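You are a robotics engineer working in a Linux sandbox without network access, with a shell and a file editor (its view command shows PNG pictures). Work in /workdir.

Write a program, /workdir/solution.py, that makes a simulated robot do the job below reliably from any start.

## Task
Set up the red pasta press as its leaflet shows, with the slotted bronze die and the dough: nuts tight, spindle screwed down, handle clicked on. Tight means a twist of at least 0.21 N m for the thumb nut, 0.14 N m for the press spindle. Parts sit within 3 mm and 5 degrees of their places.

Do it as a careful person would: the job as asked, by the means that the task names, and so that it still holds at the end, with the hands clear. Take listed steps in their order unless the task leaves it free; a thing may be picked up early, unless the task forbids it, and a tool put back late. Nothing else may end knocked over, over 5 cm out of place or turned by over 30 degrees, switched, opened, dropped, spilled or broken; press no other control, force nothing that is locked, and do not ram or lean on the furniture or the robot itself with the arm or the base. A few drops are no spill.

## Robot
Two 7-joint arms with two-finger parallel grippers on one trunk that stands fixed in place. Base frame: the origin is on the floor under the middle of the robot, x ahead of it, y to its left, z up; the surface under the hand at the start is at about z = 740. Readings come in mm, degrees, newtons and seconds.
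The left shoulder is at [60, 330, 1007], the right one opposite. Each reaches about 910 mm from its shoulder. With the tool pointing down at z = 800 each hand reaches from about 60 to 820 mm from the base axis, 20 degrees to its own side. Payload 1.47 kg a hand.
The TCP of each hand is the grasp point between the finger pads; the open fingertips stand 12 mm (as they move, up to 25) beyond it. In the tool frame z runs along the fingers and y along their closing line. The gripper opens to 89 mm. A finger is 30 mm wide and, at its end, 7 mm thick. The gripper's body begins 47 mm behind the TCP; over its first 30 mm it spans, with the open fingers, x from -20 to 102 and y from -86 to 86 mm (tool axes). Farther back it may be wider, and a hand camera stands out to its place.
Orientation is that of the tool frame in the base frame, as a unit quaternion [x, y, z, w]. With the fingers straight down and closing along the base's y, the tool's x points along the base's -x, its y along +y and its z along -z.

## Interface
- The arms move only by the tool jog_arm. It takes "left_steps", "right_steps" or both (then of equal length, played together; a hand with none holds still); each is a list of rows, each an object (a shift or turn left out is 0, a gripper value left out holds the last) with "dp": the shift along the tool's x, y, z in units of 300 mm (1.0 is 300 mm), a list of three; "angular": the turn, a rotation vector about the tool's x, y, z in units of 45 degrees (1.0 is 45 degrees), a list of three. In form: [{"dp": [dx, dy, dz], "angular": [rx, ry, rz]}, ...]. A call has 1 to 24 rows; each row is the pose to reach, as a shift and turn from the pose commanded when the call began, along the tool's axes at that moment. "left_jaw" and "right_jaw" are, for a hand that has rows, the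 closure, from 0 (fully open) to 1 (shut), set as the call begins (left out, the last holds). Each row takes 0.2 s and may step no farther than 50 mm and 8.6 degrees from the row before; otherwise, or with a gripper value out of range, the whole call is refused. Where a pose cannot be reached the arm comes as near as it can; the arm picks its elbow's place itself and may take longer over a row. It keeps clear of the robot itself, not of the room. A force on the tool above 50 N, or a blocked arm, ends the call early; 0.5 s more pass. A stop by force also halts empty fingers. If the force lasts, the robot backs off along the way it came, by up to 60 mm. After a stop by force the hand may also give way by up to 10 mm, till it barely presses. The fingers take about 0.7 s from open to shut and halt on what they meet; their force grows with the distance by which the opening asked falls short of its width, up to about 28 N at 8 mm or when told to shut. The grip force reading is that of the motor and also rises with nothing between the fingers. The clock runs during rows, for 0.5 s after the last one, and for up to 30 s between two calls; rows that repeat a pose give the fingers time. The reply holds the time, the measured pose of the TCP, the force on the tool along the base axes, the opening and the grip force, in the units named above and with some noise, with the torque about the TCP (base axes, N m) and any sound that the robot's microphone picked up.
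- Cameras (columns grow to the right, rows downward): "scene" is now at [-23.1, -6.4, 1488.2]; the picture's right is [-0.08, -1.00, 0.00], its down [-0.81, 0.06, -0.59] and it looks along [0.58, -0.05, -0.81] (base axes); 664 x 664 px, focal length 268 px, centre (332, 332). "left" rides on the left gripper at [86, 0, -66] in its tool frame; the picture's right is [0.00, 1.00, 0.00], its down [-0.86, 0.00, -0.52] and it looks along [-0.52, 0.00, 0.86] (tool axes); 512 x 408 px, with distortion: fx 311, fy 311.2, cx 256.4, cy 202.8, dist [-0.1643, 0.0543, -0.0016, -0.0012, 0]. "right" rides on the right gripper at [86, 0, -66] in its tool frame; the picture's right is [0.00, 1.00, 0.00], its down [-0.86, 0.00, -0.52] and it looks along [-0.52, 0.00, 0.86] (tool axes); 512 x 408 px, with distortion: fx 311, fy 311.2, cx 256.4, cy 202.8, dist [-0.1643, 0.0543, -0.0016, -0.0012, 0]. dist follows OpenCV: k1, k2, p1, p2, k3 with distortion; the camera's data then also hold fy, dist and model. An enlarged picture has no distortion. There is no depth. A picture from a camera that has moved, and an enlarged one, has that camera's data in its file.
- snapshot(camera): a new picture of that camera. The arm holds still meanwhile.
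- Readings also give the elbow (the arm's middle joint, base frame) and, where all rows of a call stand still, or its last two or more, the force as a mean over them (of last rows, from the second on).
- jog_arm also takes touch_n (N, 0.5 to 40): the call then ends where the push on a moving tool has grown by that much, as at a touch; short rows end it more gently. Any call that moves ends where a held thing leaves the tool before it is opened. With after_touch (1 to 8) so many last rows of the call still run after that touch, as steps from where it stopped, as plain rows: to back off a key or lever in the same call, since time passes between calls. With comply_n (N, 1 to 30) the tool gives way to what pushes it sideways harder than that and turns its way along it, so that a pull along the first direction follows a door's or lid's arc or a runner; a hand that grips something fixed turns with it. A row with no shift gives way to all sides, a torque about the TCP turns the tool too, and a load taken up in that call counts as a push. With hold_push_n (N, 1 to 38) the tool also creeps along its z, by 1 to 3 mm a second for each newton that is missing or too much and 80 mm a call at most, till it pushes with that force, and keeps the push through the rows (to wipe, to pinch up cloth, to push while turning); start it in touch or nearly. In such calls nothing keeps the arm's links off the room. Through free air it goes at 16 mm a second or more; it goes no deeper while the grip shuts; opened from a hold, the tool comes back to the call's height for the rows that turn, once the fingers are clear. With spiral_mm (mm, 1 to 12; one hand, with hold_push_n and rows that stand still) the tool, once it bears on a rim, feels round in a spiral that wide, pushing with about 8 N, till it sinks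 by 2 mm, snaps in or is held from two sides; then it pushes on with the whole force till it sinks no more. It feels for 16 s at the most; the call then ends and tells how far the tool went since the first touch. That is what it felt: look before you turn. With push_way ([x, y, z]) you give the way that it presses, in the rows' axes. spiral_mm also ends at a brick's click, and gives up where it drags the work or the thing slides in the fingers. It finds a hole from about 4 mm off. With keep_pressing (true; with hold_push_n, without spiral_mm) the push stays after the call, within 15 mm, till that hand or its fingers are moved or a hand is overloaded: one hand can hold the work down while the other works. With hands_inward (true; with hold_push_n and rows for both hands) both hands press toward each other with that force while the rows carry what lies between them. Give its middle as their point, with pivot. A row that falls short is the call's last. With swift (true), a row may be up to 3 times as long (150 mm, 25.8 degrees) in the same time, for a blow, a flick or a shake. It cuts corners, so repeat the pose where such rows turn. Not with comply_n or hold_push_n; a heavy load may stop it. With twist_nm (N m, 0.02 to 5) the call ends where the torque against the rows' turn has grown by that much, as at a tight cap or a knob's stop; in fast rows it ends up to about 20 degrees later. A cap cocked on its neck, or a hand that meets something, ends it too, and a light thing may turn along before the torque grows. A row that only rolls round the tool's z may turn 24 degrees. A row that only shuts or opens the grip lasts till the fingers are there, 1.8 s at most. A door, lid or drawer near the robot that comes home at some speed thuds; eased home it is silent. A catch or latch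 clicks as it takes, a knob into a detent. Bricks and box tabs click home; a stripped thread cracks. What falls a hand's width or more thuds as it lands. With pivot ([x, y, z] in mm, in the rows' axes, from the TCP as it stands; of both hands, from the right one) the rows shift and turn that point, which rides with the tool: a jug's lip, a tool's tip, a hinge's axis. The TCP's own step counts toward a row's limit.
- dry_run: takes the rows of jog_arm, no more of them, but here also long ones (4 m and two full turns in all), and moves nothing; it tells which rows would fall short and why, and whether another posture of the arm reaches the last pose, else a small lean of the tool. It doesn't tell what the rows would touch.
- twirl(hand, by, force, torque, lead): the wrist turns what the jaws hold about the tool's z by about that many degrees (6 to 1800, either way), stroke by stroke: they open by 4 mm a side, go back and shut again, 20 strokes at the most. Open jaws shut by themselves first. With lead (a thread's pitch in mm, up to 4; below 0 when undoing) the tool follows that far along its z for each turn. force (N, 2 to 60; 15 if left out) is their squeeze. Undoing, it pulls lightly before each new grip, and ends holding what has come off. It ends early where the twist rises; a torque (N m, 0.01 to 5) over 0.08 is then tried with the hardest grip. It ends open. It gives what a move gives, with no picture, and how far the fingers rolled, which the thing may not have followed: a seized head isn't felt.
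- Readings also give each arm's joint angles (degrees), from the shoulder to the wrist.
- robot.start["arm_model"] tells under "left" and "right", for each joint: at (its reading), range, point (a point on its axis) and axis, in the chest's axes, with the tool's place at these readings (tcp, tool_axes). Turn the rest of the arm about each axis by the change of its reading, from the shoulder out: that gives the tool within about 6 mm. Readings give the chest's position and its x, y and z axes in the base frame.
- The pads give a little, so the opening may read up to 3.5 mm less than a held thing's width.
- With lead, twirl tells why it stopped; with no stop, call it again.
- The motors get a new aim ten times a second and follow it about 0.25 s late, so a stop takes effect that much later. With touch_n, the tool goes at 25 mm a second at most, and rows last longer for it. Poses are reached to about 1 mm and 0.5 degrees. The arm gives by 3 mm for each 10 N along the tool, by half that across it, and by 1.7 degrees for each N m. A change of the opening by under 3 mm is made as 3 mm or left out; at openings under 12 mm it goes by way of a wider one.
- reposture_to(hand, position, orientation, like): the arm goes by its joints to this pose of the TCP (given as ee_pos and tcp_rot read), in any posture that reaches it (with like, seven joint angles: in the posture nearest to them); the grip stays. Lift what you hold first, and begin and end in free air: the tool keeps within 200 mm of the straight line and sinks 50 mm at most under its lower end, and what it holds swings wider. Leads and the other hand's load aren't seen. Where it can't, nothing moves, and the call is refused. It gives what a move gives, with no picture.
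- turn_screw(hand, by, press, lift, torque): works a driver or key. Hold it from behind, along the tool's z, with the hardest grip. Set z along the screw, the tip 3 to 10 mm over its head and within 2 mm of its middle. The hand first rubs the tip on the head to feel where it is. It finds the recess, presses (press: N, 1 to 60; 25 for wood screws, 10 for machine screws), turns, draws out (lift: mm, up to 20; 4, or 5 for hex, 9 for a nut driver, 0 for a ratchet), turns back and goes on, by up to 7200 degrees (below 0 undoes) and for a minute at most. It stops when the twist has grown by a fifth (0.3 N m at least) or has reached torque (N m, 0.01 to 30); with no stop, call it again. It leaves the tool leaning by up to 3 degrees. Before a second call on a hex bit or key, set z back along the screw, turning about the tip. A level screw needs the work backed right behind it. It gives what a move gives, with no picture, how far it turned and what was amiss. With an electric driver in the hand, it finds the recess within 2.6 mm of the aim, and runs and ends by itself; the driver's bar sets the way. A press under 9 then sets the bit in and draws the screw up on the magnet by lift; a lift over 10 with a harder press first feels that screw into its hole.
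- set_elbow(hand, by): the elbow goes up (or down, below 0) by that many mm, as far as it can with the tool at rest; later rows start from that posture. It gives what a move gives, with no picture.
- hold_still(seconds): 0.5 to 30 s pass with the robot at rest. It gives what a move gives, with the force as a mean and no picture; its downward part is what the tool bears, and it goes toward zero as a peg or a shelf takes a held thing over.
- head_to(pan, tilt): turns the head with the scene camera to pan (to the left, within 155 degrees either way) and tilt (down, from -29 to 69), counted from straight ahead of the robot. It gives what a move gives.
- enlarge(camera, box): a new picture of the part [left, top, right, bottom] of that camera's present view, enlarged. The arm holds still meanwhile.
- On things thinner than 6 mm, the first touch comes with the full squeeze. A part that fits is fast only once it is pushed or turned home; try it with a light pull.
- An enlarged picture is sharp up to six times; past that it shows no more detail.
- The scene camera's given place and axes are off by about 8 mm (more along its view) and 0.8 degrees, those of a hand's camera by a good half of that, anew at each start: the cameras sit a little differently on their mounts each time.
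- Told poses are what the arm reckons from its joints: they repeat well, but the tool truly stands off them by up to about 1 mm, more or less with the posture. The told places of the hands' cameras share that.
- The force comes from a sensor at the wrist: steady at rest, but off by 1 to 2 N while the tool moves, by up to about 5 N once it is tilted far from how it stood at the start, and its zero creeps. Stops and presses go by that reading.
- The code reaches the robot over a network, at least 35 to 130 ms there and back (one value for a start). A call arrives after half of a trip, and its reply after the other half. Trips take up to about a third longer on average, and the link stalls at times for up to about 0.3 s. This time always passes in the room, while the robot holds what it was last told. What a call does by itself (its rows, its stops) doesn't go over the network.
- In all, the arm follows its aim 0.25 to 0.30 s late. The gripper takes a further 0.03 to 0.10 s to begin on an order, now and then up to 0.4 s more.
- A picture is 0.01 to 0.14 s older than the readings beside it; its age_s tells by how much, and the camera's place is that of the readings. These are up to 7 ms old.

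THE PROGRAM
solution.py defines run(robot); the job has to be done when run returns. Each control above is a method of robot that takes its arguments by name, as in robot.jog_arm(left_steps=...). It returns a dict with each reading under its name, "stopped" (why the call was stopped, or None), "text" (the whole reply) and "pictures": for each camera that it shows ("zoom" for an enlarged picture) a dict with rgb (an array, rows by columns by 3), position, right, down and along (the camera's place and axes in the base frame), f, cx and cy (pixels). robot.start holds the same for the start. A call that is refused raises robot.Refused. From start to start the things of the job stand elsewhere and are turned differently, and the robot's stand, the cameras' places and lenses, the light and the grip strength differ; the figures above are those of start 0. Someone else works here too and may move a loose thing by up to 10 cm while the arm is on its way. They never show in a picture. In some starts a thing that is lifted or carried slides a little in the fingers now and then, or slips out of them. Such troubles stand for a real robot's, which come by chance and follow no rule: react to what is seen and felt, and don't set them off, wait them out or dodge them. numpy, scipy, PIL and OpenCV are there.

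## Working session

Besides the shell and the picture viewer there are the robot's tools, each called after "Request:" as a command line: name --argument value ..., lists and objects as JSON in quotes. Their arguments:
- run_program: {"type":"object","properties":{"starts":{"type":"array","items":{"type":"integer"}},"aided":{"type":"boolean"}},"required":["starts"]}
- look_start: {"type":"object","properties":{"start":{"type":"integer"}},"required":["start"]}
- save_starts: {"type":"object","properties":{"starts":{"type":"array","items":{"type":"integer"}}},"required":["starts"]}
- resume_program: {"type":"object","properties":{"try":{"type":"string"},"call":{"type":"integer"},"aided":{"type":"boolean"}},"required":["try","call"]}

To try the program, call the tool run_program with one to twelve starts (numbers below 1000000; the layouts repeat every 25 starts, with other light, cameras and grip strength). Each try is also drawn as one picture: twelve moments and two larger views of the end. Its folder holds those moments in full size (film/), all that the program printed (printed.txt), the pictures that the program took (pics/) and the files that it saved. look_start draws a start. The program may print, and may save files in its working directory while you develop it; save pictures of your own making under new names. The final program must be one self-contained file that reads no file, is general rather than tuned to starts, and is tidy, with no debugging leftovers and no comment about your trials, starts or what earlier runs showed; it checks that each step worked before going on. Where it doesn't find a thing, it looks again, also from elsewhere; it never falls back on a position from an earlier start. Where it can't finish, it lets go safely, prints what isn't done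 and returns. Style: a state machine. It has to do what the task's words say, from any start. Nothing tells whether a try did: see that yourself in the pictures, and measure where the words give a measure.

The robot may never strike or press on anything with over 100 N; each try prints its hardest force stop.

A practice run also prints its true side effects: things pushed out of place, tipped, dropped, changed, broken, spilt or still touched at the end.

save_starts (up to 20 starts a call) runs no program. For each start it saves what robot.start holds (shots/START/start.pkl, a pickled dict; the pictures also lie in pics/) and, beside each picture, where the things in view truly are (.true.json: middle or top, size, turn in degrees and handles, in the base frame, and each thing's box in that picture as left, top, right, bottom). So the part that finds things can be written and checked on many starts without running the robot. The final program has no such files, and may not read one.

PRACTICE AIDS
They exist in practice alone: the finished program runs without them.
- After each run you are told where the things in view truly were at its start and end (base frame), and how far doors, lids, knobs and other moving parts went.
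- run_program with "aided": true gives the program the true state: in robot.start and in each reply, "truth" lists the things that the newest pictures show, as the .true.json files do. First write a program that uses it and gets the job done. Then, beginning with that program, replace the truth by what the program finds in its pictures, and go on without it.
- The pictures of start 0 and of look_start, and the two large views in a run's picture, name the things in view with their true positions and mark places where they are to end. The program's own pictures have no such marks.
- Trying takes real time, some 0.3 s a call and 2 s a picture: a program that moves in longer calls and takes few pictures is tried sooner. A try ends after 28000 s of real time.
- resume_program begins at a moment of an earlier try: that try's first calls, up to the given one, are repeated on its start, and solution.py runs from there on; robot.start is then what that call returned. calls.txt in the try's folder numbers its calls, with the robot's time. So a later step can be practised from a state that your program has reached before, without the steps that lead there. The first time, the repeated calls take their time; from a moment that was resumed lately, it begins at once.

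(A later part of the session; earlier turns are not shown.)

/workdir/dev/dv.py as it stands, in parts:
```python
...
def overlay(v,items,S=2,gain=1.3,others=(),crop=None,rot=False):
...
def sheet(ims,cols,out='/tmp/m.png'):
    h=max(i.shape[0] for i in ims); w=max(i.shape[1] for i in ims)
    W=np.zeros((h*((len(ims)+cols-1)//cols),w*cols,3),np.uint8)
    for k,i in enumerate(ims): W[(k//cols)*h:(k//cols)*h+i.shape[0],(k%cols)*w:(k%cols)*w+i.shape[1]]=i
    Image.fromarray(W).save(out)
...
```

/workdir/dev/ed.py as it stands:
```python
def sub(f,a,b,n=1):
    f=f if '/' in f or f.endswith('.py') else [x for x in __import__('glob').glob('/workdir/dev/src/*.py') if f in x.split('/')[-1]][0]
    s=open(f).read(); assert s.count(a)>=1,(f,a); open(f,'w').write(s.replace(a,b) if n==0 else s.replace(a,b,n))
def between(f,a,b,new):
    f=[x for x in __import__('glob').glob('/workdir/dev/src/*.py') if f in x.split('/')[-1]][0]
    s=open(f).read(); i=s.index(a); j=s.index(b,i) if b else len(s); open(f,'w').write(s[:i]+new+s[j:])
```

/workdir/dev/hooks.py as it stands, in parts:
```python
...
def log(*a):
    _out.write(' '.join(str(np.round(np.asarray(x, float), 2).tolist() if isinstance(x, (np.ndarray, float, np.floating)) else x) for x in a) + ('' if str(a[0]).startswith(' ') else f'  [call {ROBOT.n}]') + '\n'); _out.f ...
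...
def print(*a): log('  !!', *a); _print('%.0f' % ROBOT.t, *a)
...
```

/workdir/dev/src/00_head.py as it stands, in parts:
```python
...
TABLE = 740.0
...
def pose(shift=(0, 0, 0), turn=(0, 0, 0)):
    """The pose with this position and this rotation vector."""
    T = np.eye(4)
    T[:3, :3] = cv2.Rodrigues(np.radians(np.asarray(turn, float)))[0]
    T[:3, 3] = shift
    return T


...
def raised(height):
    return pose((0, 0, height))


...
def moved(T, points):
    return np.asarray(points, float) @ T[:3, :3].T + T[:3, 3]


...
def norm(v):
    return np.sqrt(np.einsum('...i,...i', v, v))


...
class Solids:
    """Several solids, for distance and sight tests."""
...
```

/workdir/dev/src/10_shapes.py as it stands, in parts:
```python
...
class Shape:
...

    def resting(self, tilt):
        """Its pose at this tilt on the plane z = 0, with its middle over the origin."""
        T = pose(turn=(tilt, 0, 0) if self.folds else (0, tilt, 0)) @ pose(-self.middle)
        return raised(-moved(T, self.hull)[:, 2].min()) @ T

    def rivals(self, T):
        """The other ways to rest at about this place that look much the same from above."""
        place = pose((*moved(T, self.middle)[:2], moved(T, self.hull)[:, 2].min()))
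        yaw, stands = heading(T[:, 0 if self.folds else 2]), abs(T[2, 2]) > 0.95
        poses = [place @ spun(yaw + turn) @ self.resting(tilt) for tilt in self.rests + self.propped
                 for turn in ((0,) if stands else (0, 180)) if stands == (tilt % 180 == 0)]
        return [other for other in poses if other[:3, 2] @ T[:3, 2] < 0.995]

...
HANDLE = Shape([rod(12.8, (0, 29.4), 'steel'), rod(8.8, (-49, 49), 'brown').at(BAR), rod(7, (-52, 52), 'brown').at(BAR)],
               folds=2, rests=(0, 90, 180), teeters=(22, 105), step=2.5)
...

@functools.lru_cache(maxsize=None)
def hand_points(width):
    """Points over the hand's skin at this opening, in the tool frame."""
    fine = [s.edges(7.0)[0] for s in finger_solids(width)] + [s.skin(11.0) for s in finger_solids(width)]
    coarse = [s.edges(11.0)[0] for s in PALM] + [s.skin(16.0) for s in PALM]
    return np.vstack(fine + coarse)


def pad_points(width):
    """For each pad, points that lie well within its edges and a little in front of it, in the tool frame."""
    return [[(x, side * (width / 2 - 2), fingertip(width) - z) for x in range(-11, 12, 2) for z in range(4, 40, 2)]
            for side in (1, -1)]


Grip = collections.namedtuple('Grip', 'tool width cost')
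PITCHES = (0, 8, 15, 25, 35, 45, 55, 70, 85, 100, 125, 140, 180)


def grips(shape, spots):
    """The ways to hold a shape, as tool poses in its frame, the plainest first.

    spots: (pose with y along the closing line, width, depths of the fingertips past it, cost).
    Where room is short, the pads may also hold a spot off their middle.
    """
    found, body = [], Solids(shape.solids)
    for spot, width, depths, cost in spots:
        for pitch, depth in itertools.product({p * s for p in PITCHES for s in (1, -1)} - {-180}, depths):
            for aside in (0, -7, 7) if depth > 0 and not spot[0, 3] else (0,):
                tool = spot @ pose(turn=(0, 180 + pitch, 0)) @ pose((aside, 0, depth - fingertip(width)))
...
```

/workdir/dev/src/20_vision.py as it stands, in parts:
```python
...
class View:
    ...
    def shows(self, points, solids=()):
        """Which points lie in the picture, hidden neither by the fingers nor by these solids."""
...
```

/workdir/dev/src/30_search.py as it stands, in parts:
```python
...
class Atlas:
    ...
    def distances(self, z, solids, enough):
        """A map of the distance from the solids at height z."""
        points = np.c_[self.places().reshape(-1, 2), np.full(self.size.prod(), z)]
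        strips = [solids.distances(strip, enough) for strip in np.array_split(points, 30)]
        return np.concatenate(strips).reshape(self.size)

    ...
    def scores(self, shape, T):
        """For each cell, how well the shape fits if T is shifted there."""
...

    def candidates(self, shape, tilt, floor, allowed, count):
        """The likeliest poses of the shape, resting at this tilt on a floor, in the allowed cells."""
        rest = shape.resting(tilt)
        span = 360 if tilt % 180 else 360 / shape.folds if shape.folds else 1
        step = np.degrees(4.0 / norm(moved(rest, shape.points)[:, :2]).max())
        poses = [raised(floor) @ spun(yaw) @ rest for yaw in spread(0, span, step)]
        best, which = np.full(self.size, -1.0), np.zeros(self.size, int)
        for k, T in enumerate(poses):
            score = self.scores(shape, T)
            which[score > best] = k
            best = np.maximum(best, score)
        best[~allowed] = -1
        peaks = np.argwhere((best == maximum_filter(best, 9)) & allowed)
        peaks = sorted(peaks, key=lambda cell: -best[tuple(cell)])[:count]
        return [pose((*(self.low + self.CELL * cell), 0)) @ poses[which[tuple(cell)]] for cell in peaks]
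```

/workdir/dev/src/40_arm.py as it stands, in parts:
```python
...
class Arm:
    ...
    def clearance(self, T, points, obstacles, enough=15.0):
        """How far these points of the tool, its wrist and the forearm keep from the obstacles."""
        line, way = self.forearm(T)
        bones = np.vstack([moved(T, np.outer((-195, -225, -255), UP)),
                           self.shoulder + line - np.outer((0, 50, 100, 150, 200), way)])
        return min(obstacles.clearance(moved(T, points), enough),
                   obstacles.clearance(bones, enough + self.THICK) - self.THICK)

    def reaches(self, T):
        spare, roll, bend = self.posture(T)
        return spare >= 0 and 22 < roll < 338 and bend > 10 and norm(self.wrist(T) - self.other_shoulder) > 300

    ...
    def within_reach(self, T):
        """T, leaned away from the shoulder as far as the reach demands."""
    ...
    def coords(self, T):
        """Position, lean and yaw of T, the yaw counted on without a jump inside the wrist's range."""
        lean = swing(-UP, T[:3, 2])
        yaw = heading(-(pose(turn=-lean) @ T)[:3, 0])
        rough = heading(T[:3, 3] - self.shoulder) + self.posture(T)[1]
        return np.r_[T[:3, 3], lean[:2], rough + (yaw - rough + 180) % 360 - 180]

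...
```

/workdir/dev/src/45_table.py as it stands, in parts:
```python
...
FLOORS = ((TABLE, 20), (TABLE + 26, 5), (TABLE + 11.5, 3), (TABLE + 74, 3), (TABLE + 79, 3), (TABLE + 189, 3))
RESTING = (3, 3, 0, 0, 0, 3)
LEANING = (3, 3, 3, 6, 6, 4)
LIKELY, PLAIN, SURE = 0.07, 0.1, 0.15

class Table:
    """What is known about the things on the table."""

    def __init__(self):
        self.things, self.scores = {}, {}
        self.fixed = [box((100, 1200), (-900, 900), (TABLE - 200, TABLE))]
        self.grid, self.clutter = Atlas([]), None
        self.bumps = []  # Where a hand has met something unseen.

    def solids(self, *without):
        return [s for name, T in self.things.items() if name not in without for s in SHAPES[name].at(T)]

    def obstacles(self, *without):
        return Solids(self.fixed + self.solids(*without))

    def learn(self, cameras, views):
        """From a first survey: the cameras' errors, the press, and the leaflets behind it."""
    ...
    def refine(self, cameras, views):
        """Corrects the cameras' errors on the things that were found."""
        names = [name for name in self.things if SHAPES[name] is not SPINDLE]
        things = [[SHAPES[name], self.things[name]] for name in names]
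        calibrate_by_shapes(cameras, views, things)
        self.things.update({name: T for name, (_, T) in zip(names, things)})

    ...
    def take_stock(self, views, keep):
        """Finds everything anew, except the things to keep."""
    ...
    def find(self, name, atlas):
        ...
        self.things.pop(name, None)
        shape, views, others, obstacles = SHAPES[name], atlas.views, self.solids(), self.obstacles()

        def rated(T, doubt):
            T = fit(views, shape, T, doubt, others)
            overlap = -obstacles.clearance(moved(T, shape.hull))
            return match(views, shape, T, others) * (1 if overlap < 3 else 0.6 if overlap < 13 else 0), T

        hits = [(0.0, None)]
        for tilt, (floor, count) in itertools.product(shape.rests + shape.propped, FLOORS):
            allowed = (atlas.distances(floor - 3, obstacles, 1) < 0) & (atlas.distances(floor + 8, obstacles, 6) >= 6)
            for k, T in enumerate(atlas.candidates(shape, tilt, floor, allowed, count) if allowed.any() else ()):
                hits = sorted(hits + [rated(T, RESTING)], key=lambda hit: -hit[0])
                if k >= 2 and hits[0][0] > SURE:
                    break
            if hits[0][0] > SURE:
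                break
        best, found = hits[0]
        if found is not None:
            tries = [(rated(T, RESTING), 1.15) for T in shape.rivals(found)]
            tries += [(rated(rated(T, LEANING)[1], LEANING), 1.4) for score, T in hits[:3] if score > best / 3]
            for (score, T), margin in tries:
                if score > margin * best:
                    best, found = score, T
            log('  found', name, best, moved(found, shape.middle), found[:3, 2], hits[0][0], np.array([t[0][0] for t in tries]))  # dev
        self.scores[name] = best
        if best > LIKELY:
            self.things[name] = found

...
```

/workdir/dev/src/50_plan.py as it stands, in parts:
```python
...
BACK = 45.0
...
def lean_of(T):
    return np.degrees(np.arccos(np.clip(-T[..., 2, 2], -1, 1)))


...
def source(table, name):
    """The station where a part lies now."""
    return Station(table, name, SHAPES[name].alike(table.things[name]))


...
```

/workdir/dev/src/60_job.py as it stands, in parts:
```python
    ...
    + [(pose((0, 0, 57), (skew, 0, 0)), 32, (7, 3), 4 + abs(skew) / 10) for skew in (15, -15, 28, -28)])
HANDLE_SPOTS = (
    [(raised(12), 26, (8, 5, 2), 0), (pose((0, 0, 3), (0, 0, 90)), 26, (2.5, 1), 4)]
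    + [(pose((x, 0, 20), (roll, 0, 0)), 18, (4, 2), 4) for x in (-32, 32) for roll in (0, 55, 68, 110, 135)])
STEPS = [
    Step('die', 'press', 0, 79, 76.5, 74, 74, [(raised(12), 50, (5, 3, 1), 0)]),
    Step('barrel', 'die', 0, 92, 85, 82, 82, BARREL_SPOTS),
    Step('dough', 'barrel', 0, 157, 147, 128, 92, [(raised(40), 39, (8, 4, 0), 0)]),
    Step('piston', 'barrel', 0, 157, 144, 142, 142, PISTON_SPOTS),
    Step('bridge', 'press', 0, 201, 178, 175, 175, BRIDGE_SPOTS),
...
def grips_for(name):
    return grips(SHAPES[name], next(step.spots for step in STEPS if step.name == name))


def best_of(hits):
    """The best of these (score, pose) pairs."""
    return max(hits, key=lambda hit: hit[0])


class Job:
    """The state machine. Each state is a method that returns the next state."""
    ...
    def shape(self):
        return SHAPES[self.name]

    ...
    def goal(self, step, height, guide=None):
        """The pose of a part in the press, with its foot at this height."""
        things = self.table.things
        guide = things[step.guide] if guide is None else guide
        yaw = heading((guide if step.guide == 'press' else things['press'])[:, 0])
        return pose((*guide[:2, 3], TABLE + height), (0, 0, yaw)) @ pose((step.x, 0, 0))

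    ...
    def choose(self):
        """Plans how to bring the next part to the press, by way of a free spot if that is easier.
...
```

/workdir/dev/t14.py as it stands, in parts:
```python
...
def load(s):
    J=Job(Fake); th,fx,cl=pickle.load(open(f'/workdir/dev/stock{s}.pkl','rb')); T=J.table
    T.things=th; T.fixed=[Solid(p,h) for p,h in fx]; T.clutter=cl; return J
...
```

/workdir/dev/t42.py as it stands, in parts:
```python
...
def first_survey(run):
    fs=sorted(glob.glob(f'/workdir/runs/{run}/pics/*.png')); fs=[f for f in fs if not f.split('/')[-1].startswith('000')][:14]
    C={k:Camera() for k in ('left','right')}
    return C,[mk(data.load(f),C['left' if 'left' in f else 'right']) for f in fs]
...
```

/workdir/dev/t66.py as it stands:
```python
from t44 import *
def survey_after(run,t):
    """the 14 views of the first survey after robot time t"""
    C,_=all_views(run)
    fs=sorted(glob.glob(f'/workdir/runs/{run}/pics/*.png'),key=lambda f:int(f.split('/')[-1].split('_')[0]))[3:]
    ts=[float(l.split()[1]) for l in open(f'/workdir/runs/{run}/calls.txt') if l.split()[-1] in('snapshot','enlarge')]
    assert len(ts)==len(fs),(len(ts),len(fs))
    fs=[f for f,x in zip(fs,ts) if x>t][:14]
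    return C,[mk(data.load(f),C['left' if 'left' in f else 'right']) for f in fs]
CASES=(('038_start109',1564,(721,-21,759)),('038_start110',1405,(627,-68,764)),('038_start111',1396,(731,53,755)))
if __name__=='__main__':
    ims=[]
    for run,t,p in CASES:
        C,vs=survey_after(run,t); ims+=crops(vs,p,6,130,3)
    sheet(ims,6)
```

```bash
cd /workdir/dev; export OMP_NUM_THREADS=1; PYTHONPATH=. python3 - <<'E'
from ed import *
between('shapes',"    def resting(self, tilt):","    def rivals(self",'''    def resting(self, tilt, slope=0):
        """Its pose at this tilt on the plane z = 0, with its middle over the origin. slope lifts one end."""
        T = pose(turn=(0, slope, 0)) @ pose(turn=(tilt, 0, 0) if self.folds else (0, tilt, 0)) @ pose(-self.middle)
        return raised(-moved(T, self.hull)[:, 2].min()) @ T

    def leanings(self):
        """A spread of the poses in which it may lean on something."""
        if self.folds:
            return [self.resting(tilt, slope) for tilt in range(0, 181, 30) for slope in (0, 14, -14)]
        return [self.resting(tilt) for tilt in range(20, 180, 20)]

''')
between('search',"    def candidates(self","        step = np.degrees(4.0",'''    def candidates(self, shape, rest, floor, allowed, count):
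        """The likeliest poses of the shape in the allowed cells, resting in this way on a floor."""
        span = 360 if abs(rest[2, 2]) < 0.999 else 360 / shape.folds if shape.folds else 1
''')
between('table',"        hits = [(0.0, None)]","        self.scores[name] = best",'''        @functools.lru_cache(maxsize=None)
        def open_at(floor):
            return (atlas.distances(floor - 3, obstacles, 1) < 0) & (atlas.distances(floor + 8, obstacles, 6) >= 6)

        def candidates(rest, floor, count):
            return atlas.candidates(shape, rest, floor, open_at(floor), count) if open_at(floor).any() else ()

        best, found = 0.0, None
        for tilt, (floor, count) in itertools.product(shape.rests + shape.propped, FLOORS):
            for k, T in enumerate(candidates(shape.resting(tilt), floor, count)):
                best, found = best_of([(best, found), rated(T, RESTING)])
                if k >= 2 and best > SURE:
                    break
            if best > SURE:
                break
        leaning = [] if best > SURE else [T for rest in shape.leanings() for T in candidates(rest, TABLE, 3)]
        tries = []
        if found is not None:
            tries += [(rated(T, RESTING), 1.15) for T in shape.rivals(found)]
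            leaning.append(found)
        leaning = sorted((rated(T, LEANING) for T in leaning), key=lambda hit: -hit[0])[:4]
        first = best  # dev
        tries += [(best_of(rated(rated(T, LEANING)[1], LEANING) for _, T in leaning), 1.4)]
        for (score, T), margin in tries:
            if score > margin * best:
                best, found = score, T
        if found is not None: log('  found', name, best, moved(found, shape.middle), found[:3, 2], first, np.array([t[0][0] for t in tries]))  # dev
''')
sub('job','''def best_of(hits):
    """The best of these (score, pose) pairs."""
    return max(hits, key=lambda hit: hit[0])


''','')
sub('table','''class Table:''','''def best_of(hits):
    """The best of these (score, pose) pairs."""
    return max(hits, key=lambda hit: hit[0], default=(0.0, None))


class Table:''')
between('job',"HANDLE_SPOTS = (","STEPS = [",'''HANDLE_SPOTS = (
    [(raised(12), 26, (8, 5, 2), 0)]
    + [(pose((0, 0, 3), (0, 0, yaw)), 26, (2.5,), 4) for yaw in range(30, 180, 30)]
    + [(pose((x, 0, 20.3), (roll, 0, 0)), 18, (3,), x / 8) for x in (32, 44) for roll in range(0, 360, 12)])
''')
E
cat > t68.py <<'E'
from t66 import *
import io,contextlib
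def state(run,k):
    C,vs=first_survey(run); T=Table()
    with contextlib.redirect_stdout(io.StringIO()):
        T.learn(list(C.values()),vs); T.take_stock(vs,['press']); T.refine(list(C.values()),vs)
    from t12 import Fake
    J=Job(Fake); J.table=T; J.done=k
    for st in STEPS[:k]: T.things[st.name]=J.goal(st,st.home,T.things['press'])
    return J,C
if __name__=='__main__':
  ims=[]
  for run,t,p in CASES:
    J,C=state(run,8); _,vs=survey_after(run,t)
    for v in vs: v.camera=C['left' if vs.index(v)<7 else 'right']
    t0=time.time(); J.table.take_stock(vs,['press']+[s.name for s in STEPS[:8]]); print(run,time.time()-t0)
    H=J.table.things['handle']; p=np.array(p,float)
    ims+=[overlay(v,[(HANDLE,H)],3,1.1,J.table.solids('handle'),crop=(p,130)) for v in sorted([v for v in vs if v.shows(p[None])[0]],key=lambda v:norm(v.eye-p))[:4]]
    pickle.dump((J.table.things,[(x.place,x.half) for x in J.table.fixed],J.table.clutter),open(f'/workdir/dev/stock{run[9:]}.pkl','wb'))
    t0=time.time()
    try: J.choose()
    except Trouble as e: print(e)
    print(time.time()-t0,len(grips_for('handle')))
  sheet(ims,4)
E
python3 t68.py | grep -v fingers
```

```text
  found block 0.32 [649.29, -114.51, 753.0] [-0.0, 0.0, 1.0] 0.32 [0.31]
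  found spare die 0.34 [495.91, 230.57, 749.0] [0.0, -0.0, 1.0] 0.34 [0.33]
  found handle 0.18 [721.59, -20.33, 758.58] [0.8, -0.41, 0.44] 0.07 [0.02, 0.18]
038_start109 68.612375497818
   plan handle right put_down cost 5.5 3.68 2.93 w 18 34 34 [703.0, -58.0, 795.0, 1.0, 3.0, 234.0] [400.0, 11.0, 780.0, -37.0, -16.0, 185.0]
6.5115203857421875 1317
  found block 0.29 [605.57, -139.54, 753.0] [-0.0, 0.0, 1.0] 0.29 [0.28]
  found spare die 0.28 [489.15, 234.91, 749.0] [0.0, -0.0, 1.0] 0.28 [0.28]
  found handle 0.2 [626.48, -66.45, 765.48] [-0.38, 0.45, 0.81] 0.07 [0.01, 0.2]
038_start110 64.24736142158508
   plan handle left seat cost 0.75 4.45 1.37 w 26 33 42 [617.0, -63.0, 780.0, -14.0, -32.0, 61.0] [639.0, 46.0, 1008.0, -15.0, -0.0, 270.0]
0.6016619205474854 1317
  found block 0.33 [654.45, -114.61, 753.0] [-0.0, 0.0, 1.0] 0.33 [0.34]
  found spare die 0.34 [496.18, 230.97, 749.0] [-0.0, -0.0, 1.0] 0.34 [0.34]
  found handle 0.2 [731.7, 54.22, 754.7] [0.0, 0.0, -1.0] 0.2 [0.1, 0.21]
038_start111 25.004202127456665
no hand can get at it
10.560284852981567 1317
```

View /tmp/m.png

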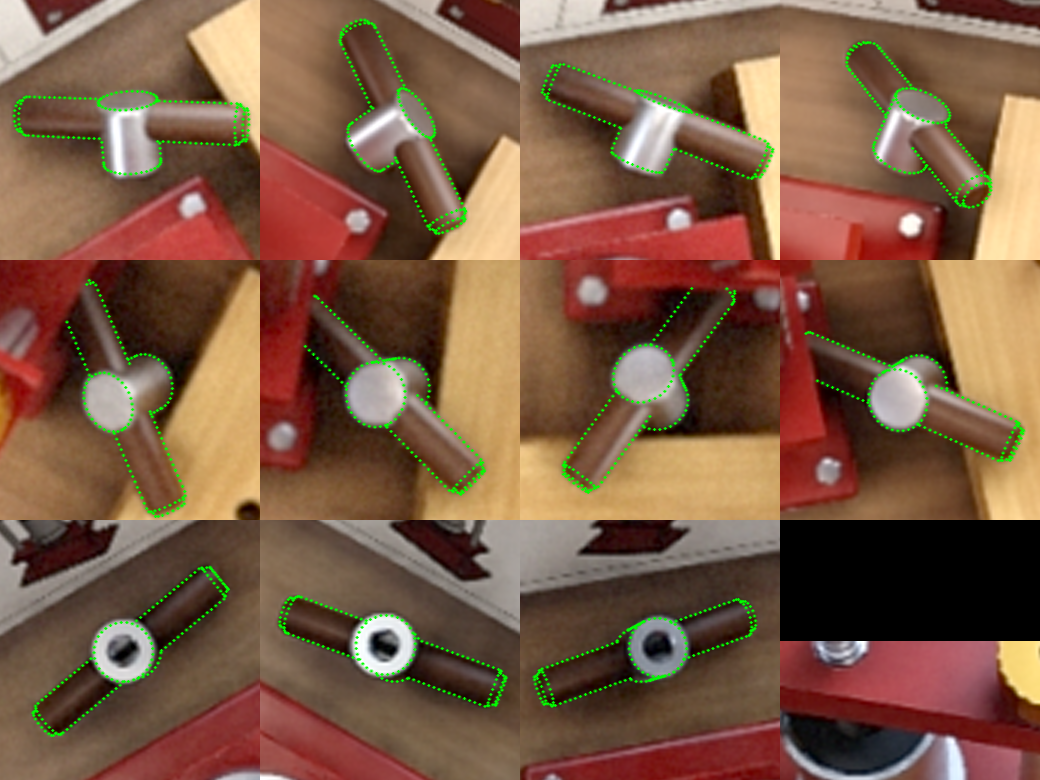

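```bash
cd /workdir/dev; export OMP_NUM_THREADS=1; cat > t67.py <<'E'
from t14 import *
J=load(111); J.done=8
print(J.table.fixed[1].place, J.table.things['handle'],J.table.things['press'][:3,3])
S=source(J.table,'handle'); why=collections.Counter(); best=[]
for g in grips_for('handle'):
    for arm in J.arms:
        for P in S.poses:
            tool=P@g.tool
            if lean_of(tool)>60: continue
            if not(arm.reaches(tool) and arm.reaches(raised(20)@tool)): why['reach']+=1; continue
            wide=hand_points(g.width+7); shut=hand_points(g.width)
            c=[round(float(arm.clearance(tool,wide,Solids(o),15)),1) for o in ([J.table.fixed[0]],[J.table.fixed[1]],J.table.solids('handle'))]
            way=[(arm.within_reach(tool @ raised(-back)), wide) for back in (10, 25, BACK)]+[(arm.within_reach(raised(up) @ tool), shut) for up in (12, 30, 60)]
            r=[round(float(arm.clearance(X,p,S.obstacles,10)),1) for X,p in way]
            d=S.obstacles.distances(moved(tool,wide)); 
            best.append((min(c+r),arm.side,g.width,round(lean_of(tool)),arm.coords(tool).round(),c,r,wide[d.argmin()].round(),moved(tool,wide)[d.argmin()].round()))
print(why)
for b in sorted(best,key=lambda b:-b[0])[:14]: print(*b)
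E
python3 t67.py | sed 's/np.float64//g'
```

```text
[[  0.87  -0.01   0.5  914.03]
 [  0.01   1.     0.    38.12]
 [ -0.5    0.     0.87 800.78]
 [  0.     0.     0.     1.  ]] [[ -0.17   0.99   0.   731.7 ]
 [  0.99   0.17   0.    54.22]
 [  0.     0.    -1.   769.4 ]
 [  0.     0.     0.     1.  ]] [640.88  40.96 740.  ]
Counter({'reach': 1018})
-1.6 left 18 25 [723. 107. 769. -25.  -4. 100.] [0.1, 15.0, -1.6] [-0.6, 9.7, 10.0, 0.5, 10.0, 10.0] [  7.  54. -38.] [668. 107. 806.]
-1.9 left 18 35 [722. 110. 767. -35.  -6. 100.] [-1.9, 15.0, 1.1] [6.1, 10.0, 10.0, 4.2, 10.0, 10.0] [-15.  16.  25.] [707. 105. 738.]
-2.3 left 18 35 [724.  98. 767. -35.  -6. 100.] [-1.9, 15.0, -2.3] [-1.1, 6.4, 10.0, -1.4, 7.6, 10.0] [  7.  58. -42.] [664. 107. 805.]
-2.8 left 18 40 [724. 100. 766. -39.  -7. 280.] [-2.8, 13.8, 0.8] [0.8, 7.9, 10.0, -0.9, 7.4, 10.0] [ 15. -16.  25.] [709.  93. 737.]
-2.8 left 18 40 [722. 112. 766. -39.  -7. 280.] [-2.8, 15.0, 5.6] [4.9, 10.0, 10.0, 6.3, 10.0, 10.0] [ 15. -16.  25.] [707. 104. 737.]
-3.0 left 18 28 [729.  96. 769. -27.   7. 102.] [-3.0, 0.0, 2.3] [3.4, 8.5, 10.0, 9.3, 10.0, 10.0] [-15. -16.  25.] [738. 100. 737.]
-3.0 left 18 28 [727. 107. 769. -27.   7. 102.] [-3.0, 1.7, 4.4] [5.1, 10.0, 10.0, 9.6, 10.0, 10.0] [-15. -16.  25.] [736. 112. 737.]
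-3.0 right 18 28 [736.   1. 769.  27.  -7. 282.] [-3.0, 5.1, -0.8] [-1.6, 2.4, 10.0, -2.2, 9.7, 7.2] [-15. -16.  25.] [727.  -4. 737.]
-3.5 left 18 45 [724. 101. 765. -44.  -7. 100.] [-3.5, 12.1, 1.6] [3.5, 10.0, 10.0, 2.3, 7.2, 10.0] [-15.  16.  25.] [709.  92. 736.]
-3.5 left 18 45 [722. 113. 765. -44.  -7. 100.] [-3.5, 13.8, 6.2] [3.5, 10.0, 10.0, 8.4, 10.0, 10.0] [-15.  16.  25.] [707. 103. 736.]
-4.3 left 18 25 [725.  95. 769. -25.  -4. 100.] [0.1, 15.0, -4.3] [-2.4, 5.8, 10.0, -2.0, 9.6, 10.0] [  7.  54. -38.] [670.  95. 806.]
-5.0 left 18 37 [728.  99. 767. -36.   4. 103.] [-5.0, -0.6, 2.2] [2.7, 7.7, 10.0, 7.7, 10.0, 10.0] [-15. -16.  25.] [738.  98. 735.]
-5.0 right 18 37 [735.  10. 767.  36.  -4. 283.] [-5.0, 5.9, 0.0] [0.7, 3.9, 10.0, -3.0, 4.5, 10.0] [-15. -16.  25.] [726.  10. 735.]
-5.0 left 18 0 [726.  86. 771.   0.  -0. 280.] [6.2, 15.0, -5.0] [1.0, 9.7, 10.0, 3.5, 10.0, 10.0] [  7. -54. -38.] [672.  84. 809.]
```

```bash
cd /workdir/dev; ls; wc -l src/*; cat src/50_plan.py
```

```text
build.py
cal.pkl
cal19.pkl
cal19b.pkl
data.py
dv.py
ed.py
exp.py
exp_drop.py
exp_slip.py
hooks.py
kin.py
last.sh
lg.sh
lib0.py
mont.py
rec.py
src
stock0.pkl
stock1.pkl
stock10.pkl
stock109.pkl
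stock11.pkl
stock110.pkl
stock111.pkl
stock12.pkl
stock2.pkl
stock3.pkl
stock4.pkl
stock5.pkl
stock6.pkl
stock7.pkl
stock8.pkl
stock9.pkl
survey0.py
t1.py
t10.py
t11.py
t12.py
t13.py
t14.py
t15.py
t16.py
t17.py
t18.py
t19.py
t2.py
t20.py
t21.py
t22.py
t23.py
t24.py
t25.py
t26.py
t27.py
t28.py
t29.py
t3.py
t30.py
t31.py
t32.py
t33.py
t34.py
t4.py
t40.py
t41.py
t42.py
t43.py
t44.py
t45.py
t46.py
t47.py
t48.py
t5.py
t50.py
t51.py
t52.py
t53.py
t54.py
t55.py
t56.py
t57.py
t58.py
t59.py
t6.py
t60.py
t61.py
t62.py
t63.py
t64.py
t65.py
t66.py
t67.py
t68.py
t7.py
t8.py
t9.py
vis0.py
  211 src/00_head.py
  194 src/10_shapes.py
  263 src/20_vision.py
  120 src/30_search.py
  172 src/40_arm.py
  139 src/45_table.py
  184 src/50_plan.py
  612 src/60_job.py
 1895 total
# ---------------------------------------------------------------- planning

Hold = collections.namedtuple('Hold', 'cost part opening')
Transfer = collections.namedtuple('Transfer', 'cost arm grip pick place')
Route = collections.namedtuple('Route', 'rows room')
BACK = 45.0
MOST_LEAN = 60.0


def lean_of(T):
    return np.degrees(np.arccos(np.clip(-T[..., 2, 2], -1, 1)))


def tilt_of(T):
    return 180 - lean_of(T)


def lean_cost(lean):
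    return lean / 15 + max(0, lean - 50) / 2


def stroke_room(arm, part, grip, most=300):
    """How far the arm can turn a part clockwise from this pose."""
    for angle in range(10, most + 1, 10):
        if not arm.reaches(part @ spun(-angle) @ grip.tool):
            return angle - 10
    return most


class Station:
    """A place where a part is taken or left. It rates the ways of holding the part there.

    rise: how far the part has to go straight up. turn: the clockwise turn that is wanted there.
    """

    def __init__(self, table, name, poses, rise=20.0, turn=0):
        self.table, self.poses, self.rise, self.turn = table, np.array(poses), rise, turn
        self.obstacles, self.tilt = table.obstacles(name), tilt_of(self.poses[0])
        self.leans, self.known = {}, {}

    def least_cost(self, grip):
        key = grip.tool.tobytes()
        if key not in self.leans:
            self.leans[key] = lean_of(self.poses @ grip.tool).min()
        return lean_cost(self.leans[key]) if self.leans[key] < MOST_LEAN else np.inf

    def best(self, arm, grip):
        """The best hold with this arm and grip; its cost is infinite if there is none."""
        key = arm.side, grip.tool.tobytes()
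            best = Hold(np.inf, None, None)
            for cost, k in sorted((self.ease(arm, grip, part), k) for k, part in enumerate(self.poses)):
                for play, extra in ((16, 0.0), (7, 0.8)):
                    if cost + extra < best.cost:
                        opening = min(grip.width + play, OPEN)
                        total = cost + extra + self.tightness(arm, self.poses[k] @ grip.tool, grip.width, opening)
                        best = Hold(total, self.poses[k], opening) if total < best.cost else best
            self.known[key] = best

    def ease(self, arm, grip, part):
        """The cost of the arm's posture."""
        tool = part @ grip.tool
        top = raised(self.rise) @ tool
        if lean_of(tool) > MOST_LEAN or not (arm.reaches(tool) and arm.reaches(top)):
            return np.inf
        spare, roll, _ = arm.posture(top)
        cost = lean_cost(lean_of(tool)) + max(0, 12 - spare) / 8 + 6 * arm.balks_near(tool)
        if self.turn:
            room = stroke_room(arm, part, grip, self.turn)
            return cost + 3 * (1 - room / self.turn) if room >= 40 else np.inf
        return cost + abs(roll - 180) / 300

    def tightness(self, arm, tool, width, opening):
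        """The cost of what stands near the hand as it comes, shuts and goes."""
        shut, wide = hand_points(round(width)), hand_points(round(opening))
        if min(arm.clearance(tool, points, self.obstacles, 2) for points in (shut, wide)) < 1.2:
            return np.inf
        way = [(arm.within_reach(tool @ raised(-back)), wide) for back in (10, 25, BACK)]
        way += [(arm.within_reach(raised(up) @ tool), shut) for up in (12, 30, 60)]
        room = min(arm.clearance(T, points, self.obstacles, 10) for T, points in way)
        if room < 2:
            return np.inf
        hand = moved(tool, wide)
        bumps = sum(Solids([bump]).clearance(hand) < 1 for bump in self.table.bumps)
        return (10 - room) / 2 + max(0, 8 - self.table.from_clutter(hand)) / 4 + 10 * bumps


def plan_transfer(arms, choices, stations, limit=60.0):
    """The cheapest arm and grip that do at all these stations, with their holds, or None."""
    best = None
    for grip, arm in itertools.product(choices, arms):
        costs, holds = [station.least_cost(grip) for station in stations], []
        for k, station in enumerate(stations):
            if grip.cost + sum(costs) < limit:
                holds.append(station.best(arm, grip))
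                costs[k] = holds[k].cost
        if grip.cost + sum(costs) < limit:
            limit = grip.cost + sum(costs)
            best = Transfer(limit, arm, grip, holds[0], holds[-1])
    return best


def cheapest(transfers):
    return min(filter(None, transfers), key=lambda transfer: transfer.cost, default=None)


def source(table, name):
    """The station where a part lies now."""
    return Station(table, name, SHAPES[name].alike(table.things[name]))


def stopovers(table, name, tilts, drop=0.0):
    """Stations for laying a part down on a free spot, or drop above it, at these tilts and in every direction."""
    shape, spot = SHAPES[name], pose(table.free_spot(name) + drop * UP)
    return [Station(table, name, shape.alike(spot @ spun(yaw) @ shape.resting(tilt))) for tilt in tilts
            for yaw in range(0, 360 if tilt % 180 else 180 if shape.folds else 1, 30)]


def headroom(T, points):
    """How far these points of the tool are above whatever may have been put on the table unseen."""
    return moved(T, points)[:, 2].min() - TABLE - 85


def sweep(arm, start, goal, points, obstacles):
    """Rows from start to goal, shorter where it is tight, and the least clearance on the way."""
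    first, last = arm.coords(start), arm.coords(goal)
    length = max(norm((last - first)[:3]), 6 * norm((last - first)[3:]), 1e-3)
    share, rows, rooms = 0.0, [start], [arm.clearance(start, points, obstacles, 35)]
    while share < 1:
        step = np.clip(1.2 * min(rooms[-1], headroom(rows[-1], points) + 20), 6, 42) / length
        for _ in range(8):
            T = arm.within_reach(tool_pose(first + min(1.0, share + step) * (last - first)))
            if gap(rows[-1], T)[1] < 7.5:
                break
            step *= 0.7
        share += step
        rows.append(T)
        rooms.append(arm.clearance(T, points, obstacles, 35))
    return Route(rows, min(rooms))


def joined(*routes):
    return Route(routes[0].rows[:1] + [T for route in routes for T in route.rows[1:]], min(r.room for r in routes))


def arch(arm, goal, points, obstacles):
    """Rows that go up, across and down to the goal, no higher than needed to pass well clear."""
    start, spans = arm.aim, []
    far = max(norm((goal - start)[:2, 3]), 2 * gap(start, goal)[1]) > 30
    lowest = max(T[2, 3] - far * min(0, headroom(T, points)) for T in (start, goal))
    for height in np.arange(lowest, max(lowest + 1, 1150), 25):
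        over_start, over_goal = (arm.within_reach(raised(height - T[2, 3]) @ T) for T in (start, goal))
        spans.append(sweep(arm, over_start, over_goal, points, obstacles))
        if spans[-1].room >= 20:
            break
    across = max(spans, key=lambda span: span.room)
    return joined(sweep(arm, start, across.rows[0], points, obstacles), across,
                  sweep(arm, across.rows[-1], goal, points, obstacles))


def plan_route(arm, goal, points, obstacles, laden):
    """Rows to the goal. A laden hand rather comes in from the side than over the top of the press."""
    best = arch(arm, goal, points, obstacles)
    if best.room < min(0.0, arm.clearance(arm.aim, points, obstacles) - 2):
        log('   route', best.room)  # dev
        raise Trouble('there is no clear way')

    def effort(route):
        places = np.array(route.rows)[:, :3, 3]
        return places[:, 2].max() + 0.1 * norm(np.diff(places, axis=0)).sum()

    inner = arm.within_reach(raised(10) @ goal)
    if laden and max(T[2, 3] for T in best.rows) > inner[2, 3] + 40:
        for offset in circle(120, 60)[0]:
            entry = sweep(arm, arm.within_reach(pose(offset) @ inner), inner, points, obstacles)
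            if entry.room > 5.5 and arm.reaches(entry.rows[0]):
                route = joined(arch(arm, entry.rows[0], points, obstacles), entry,
                               sweep(arm, inner, goal, points, obstacles))
                if route.room > min(5.5, best.room - 0.5) and effort(route) < effort(best):
                    best = route
    return best.rows
```

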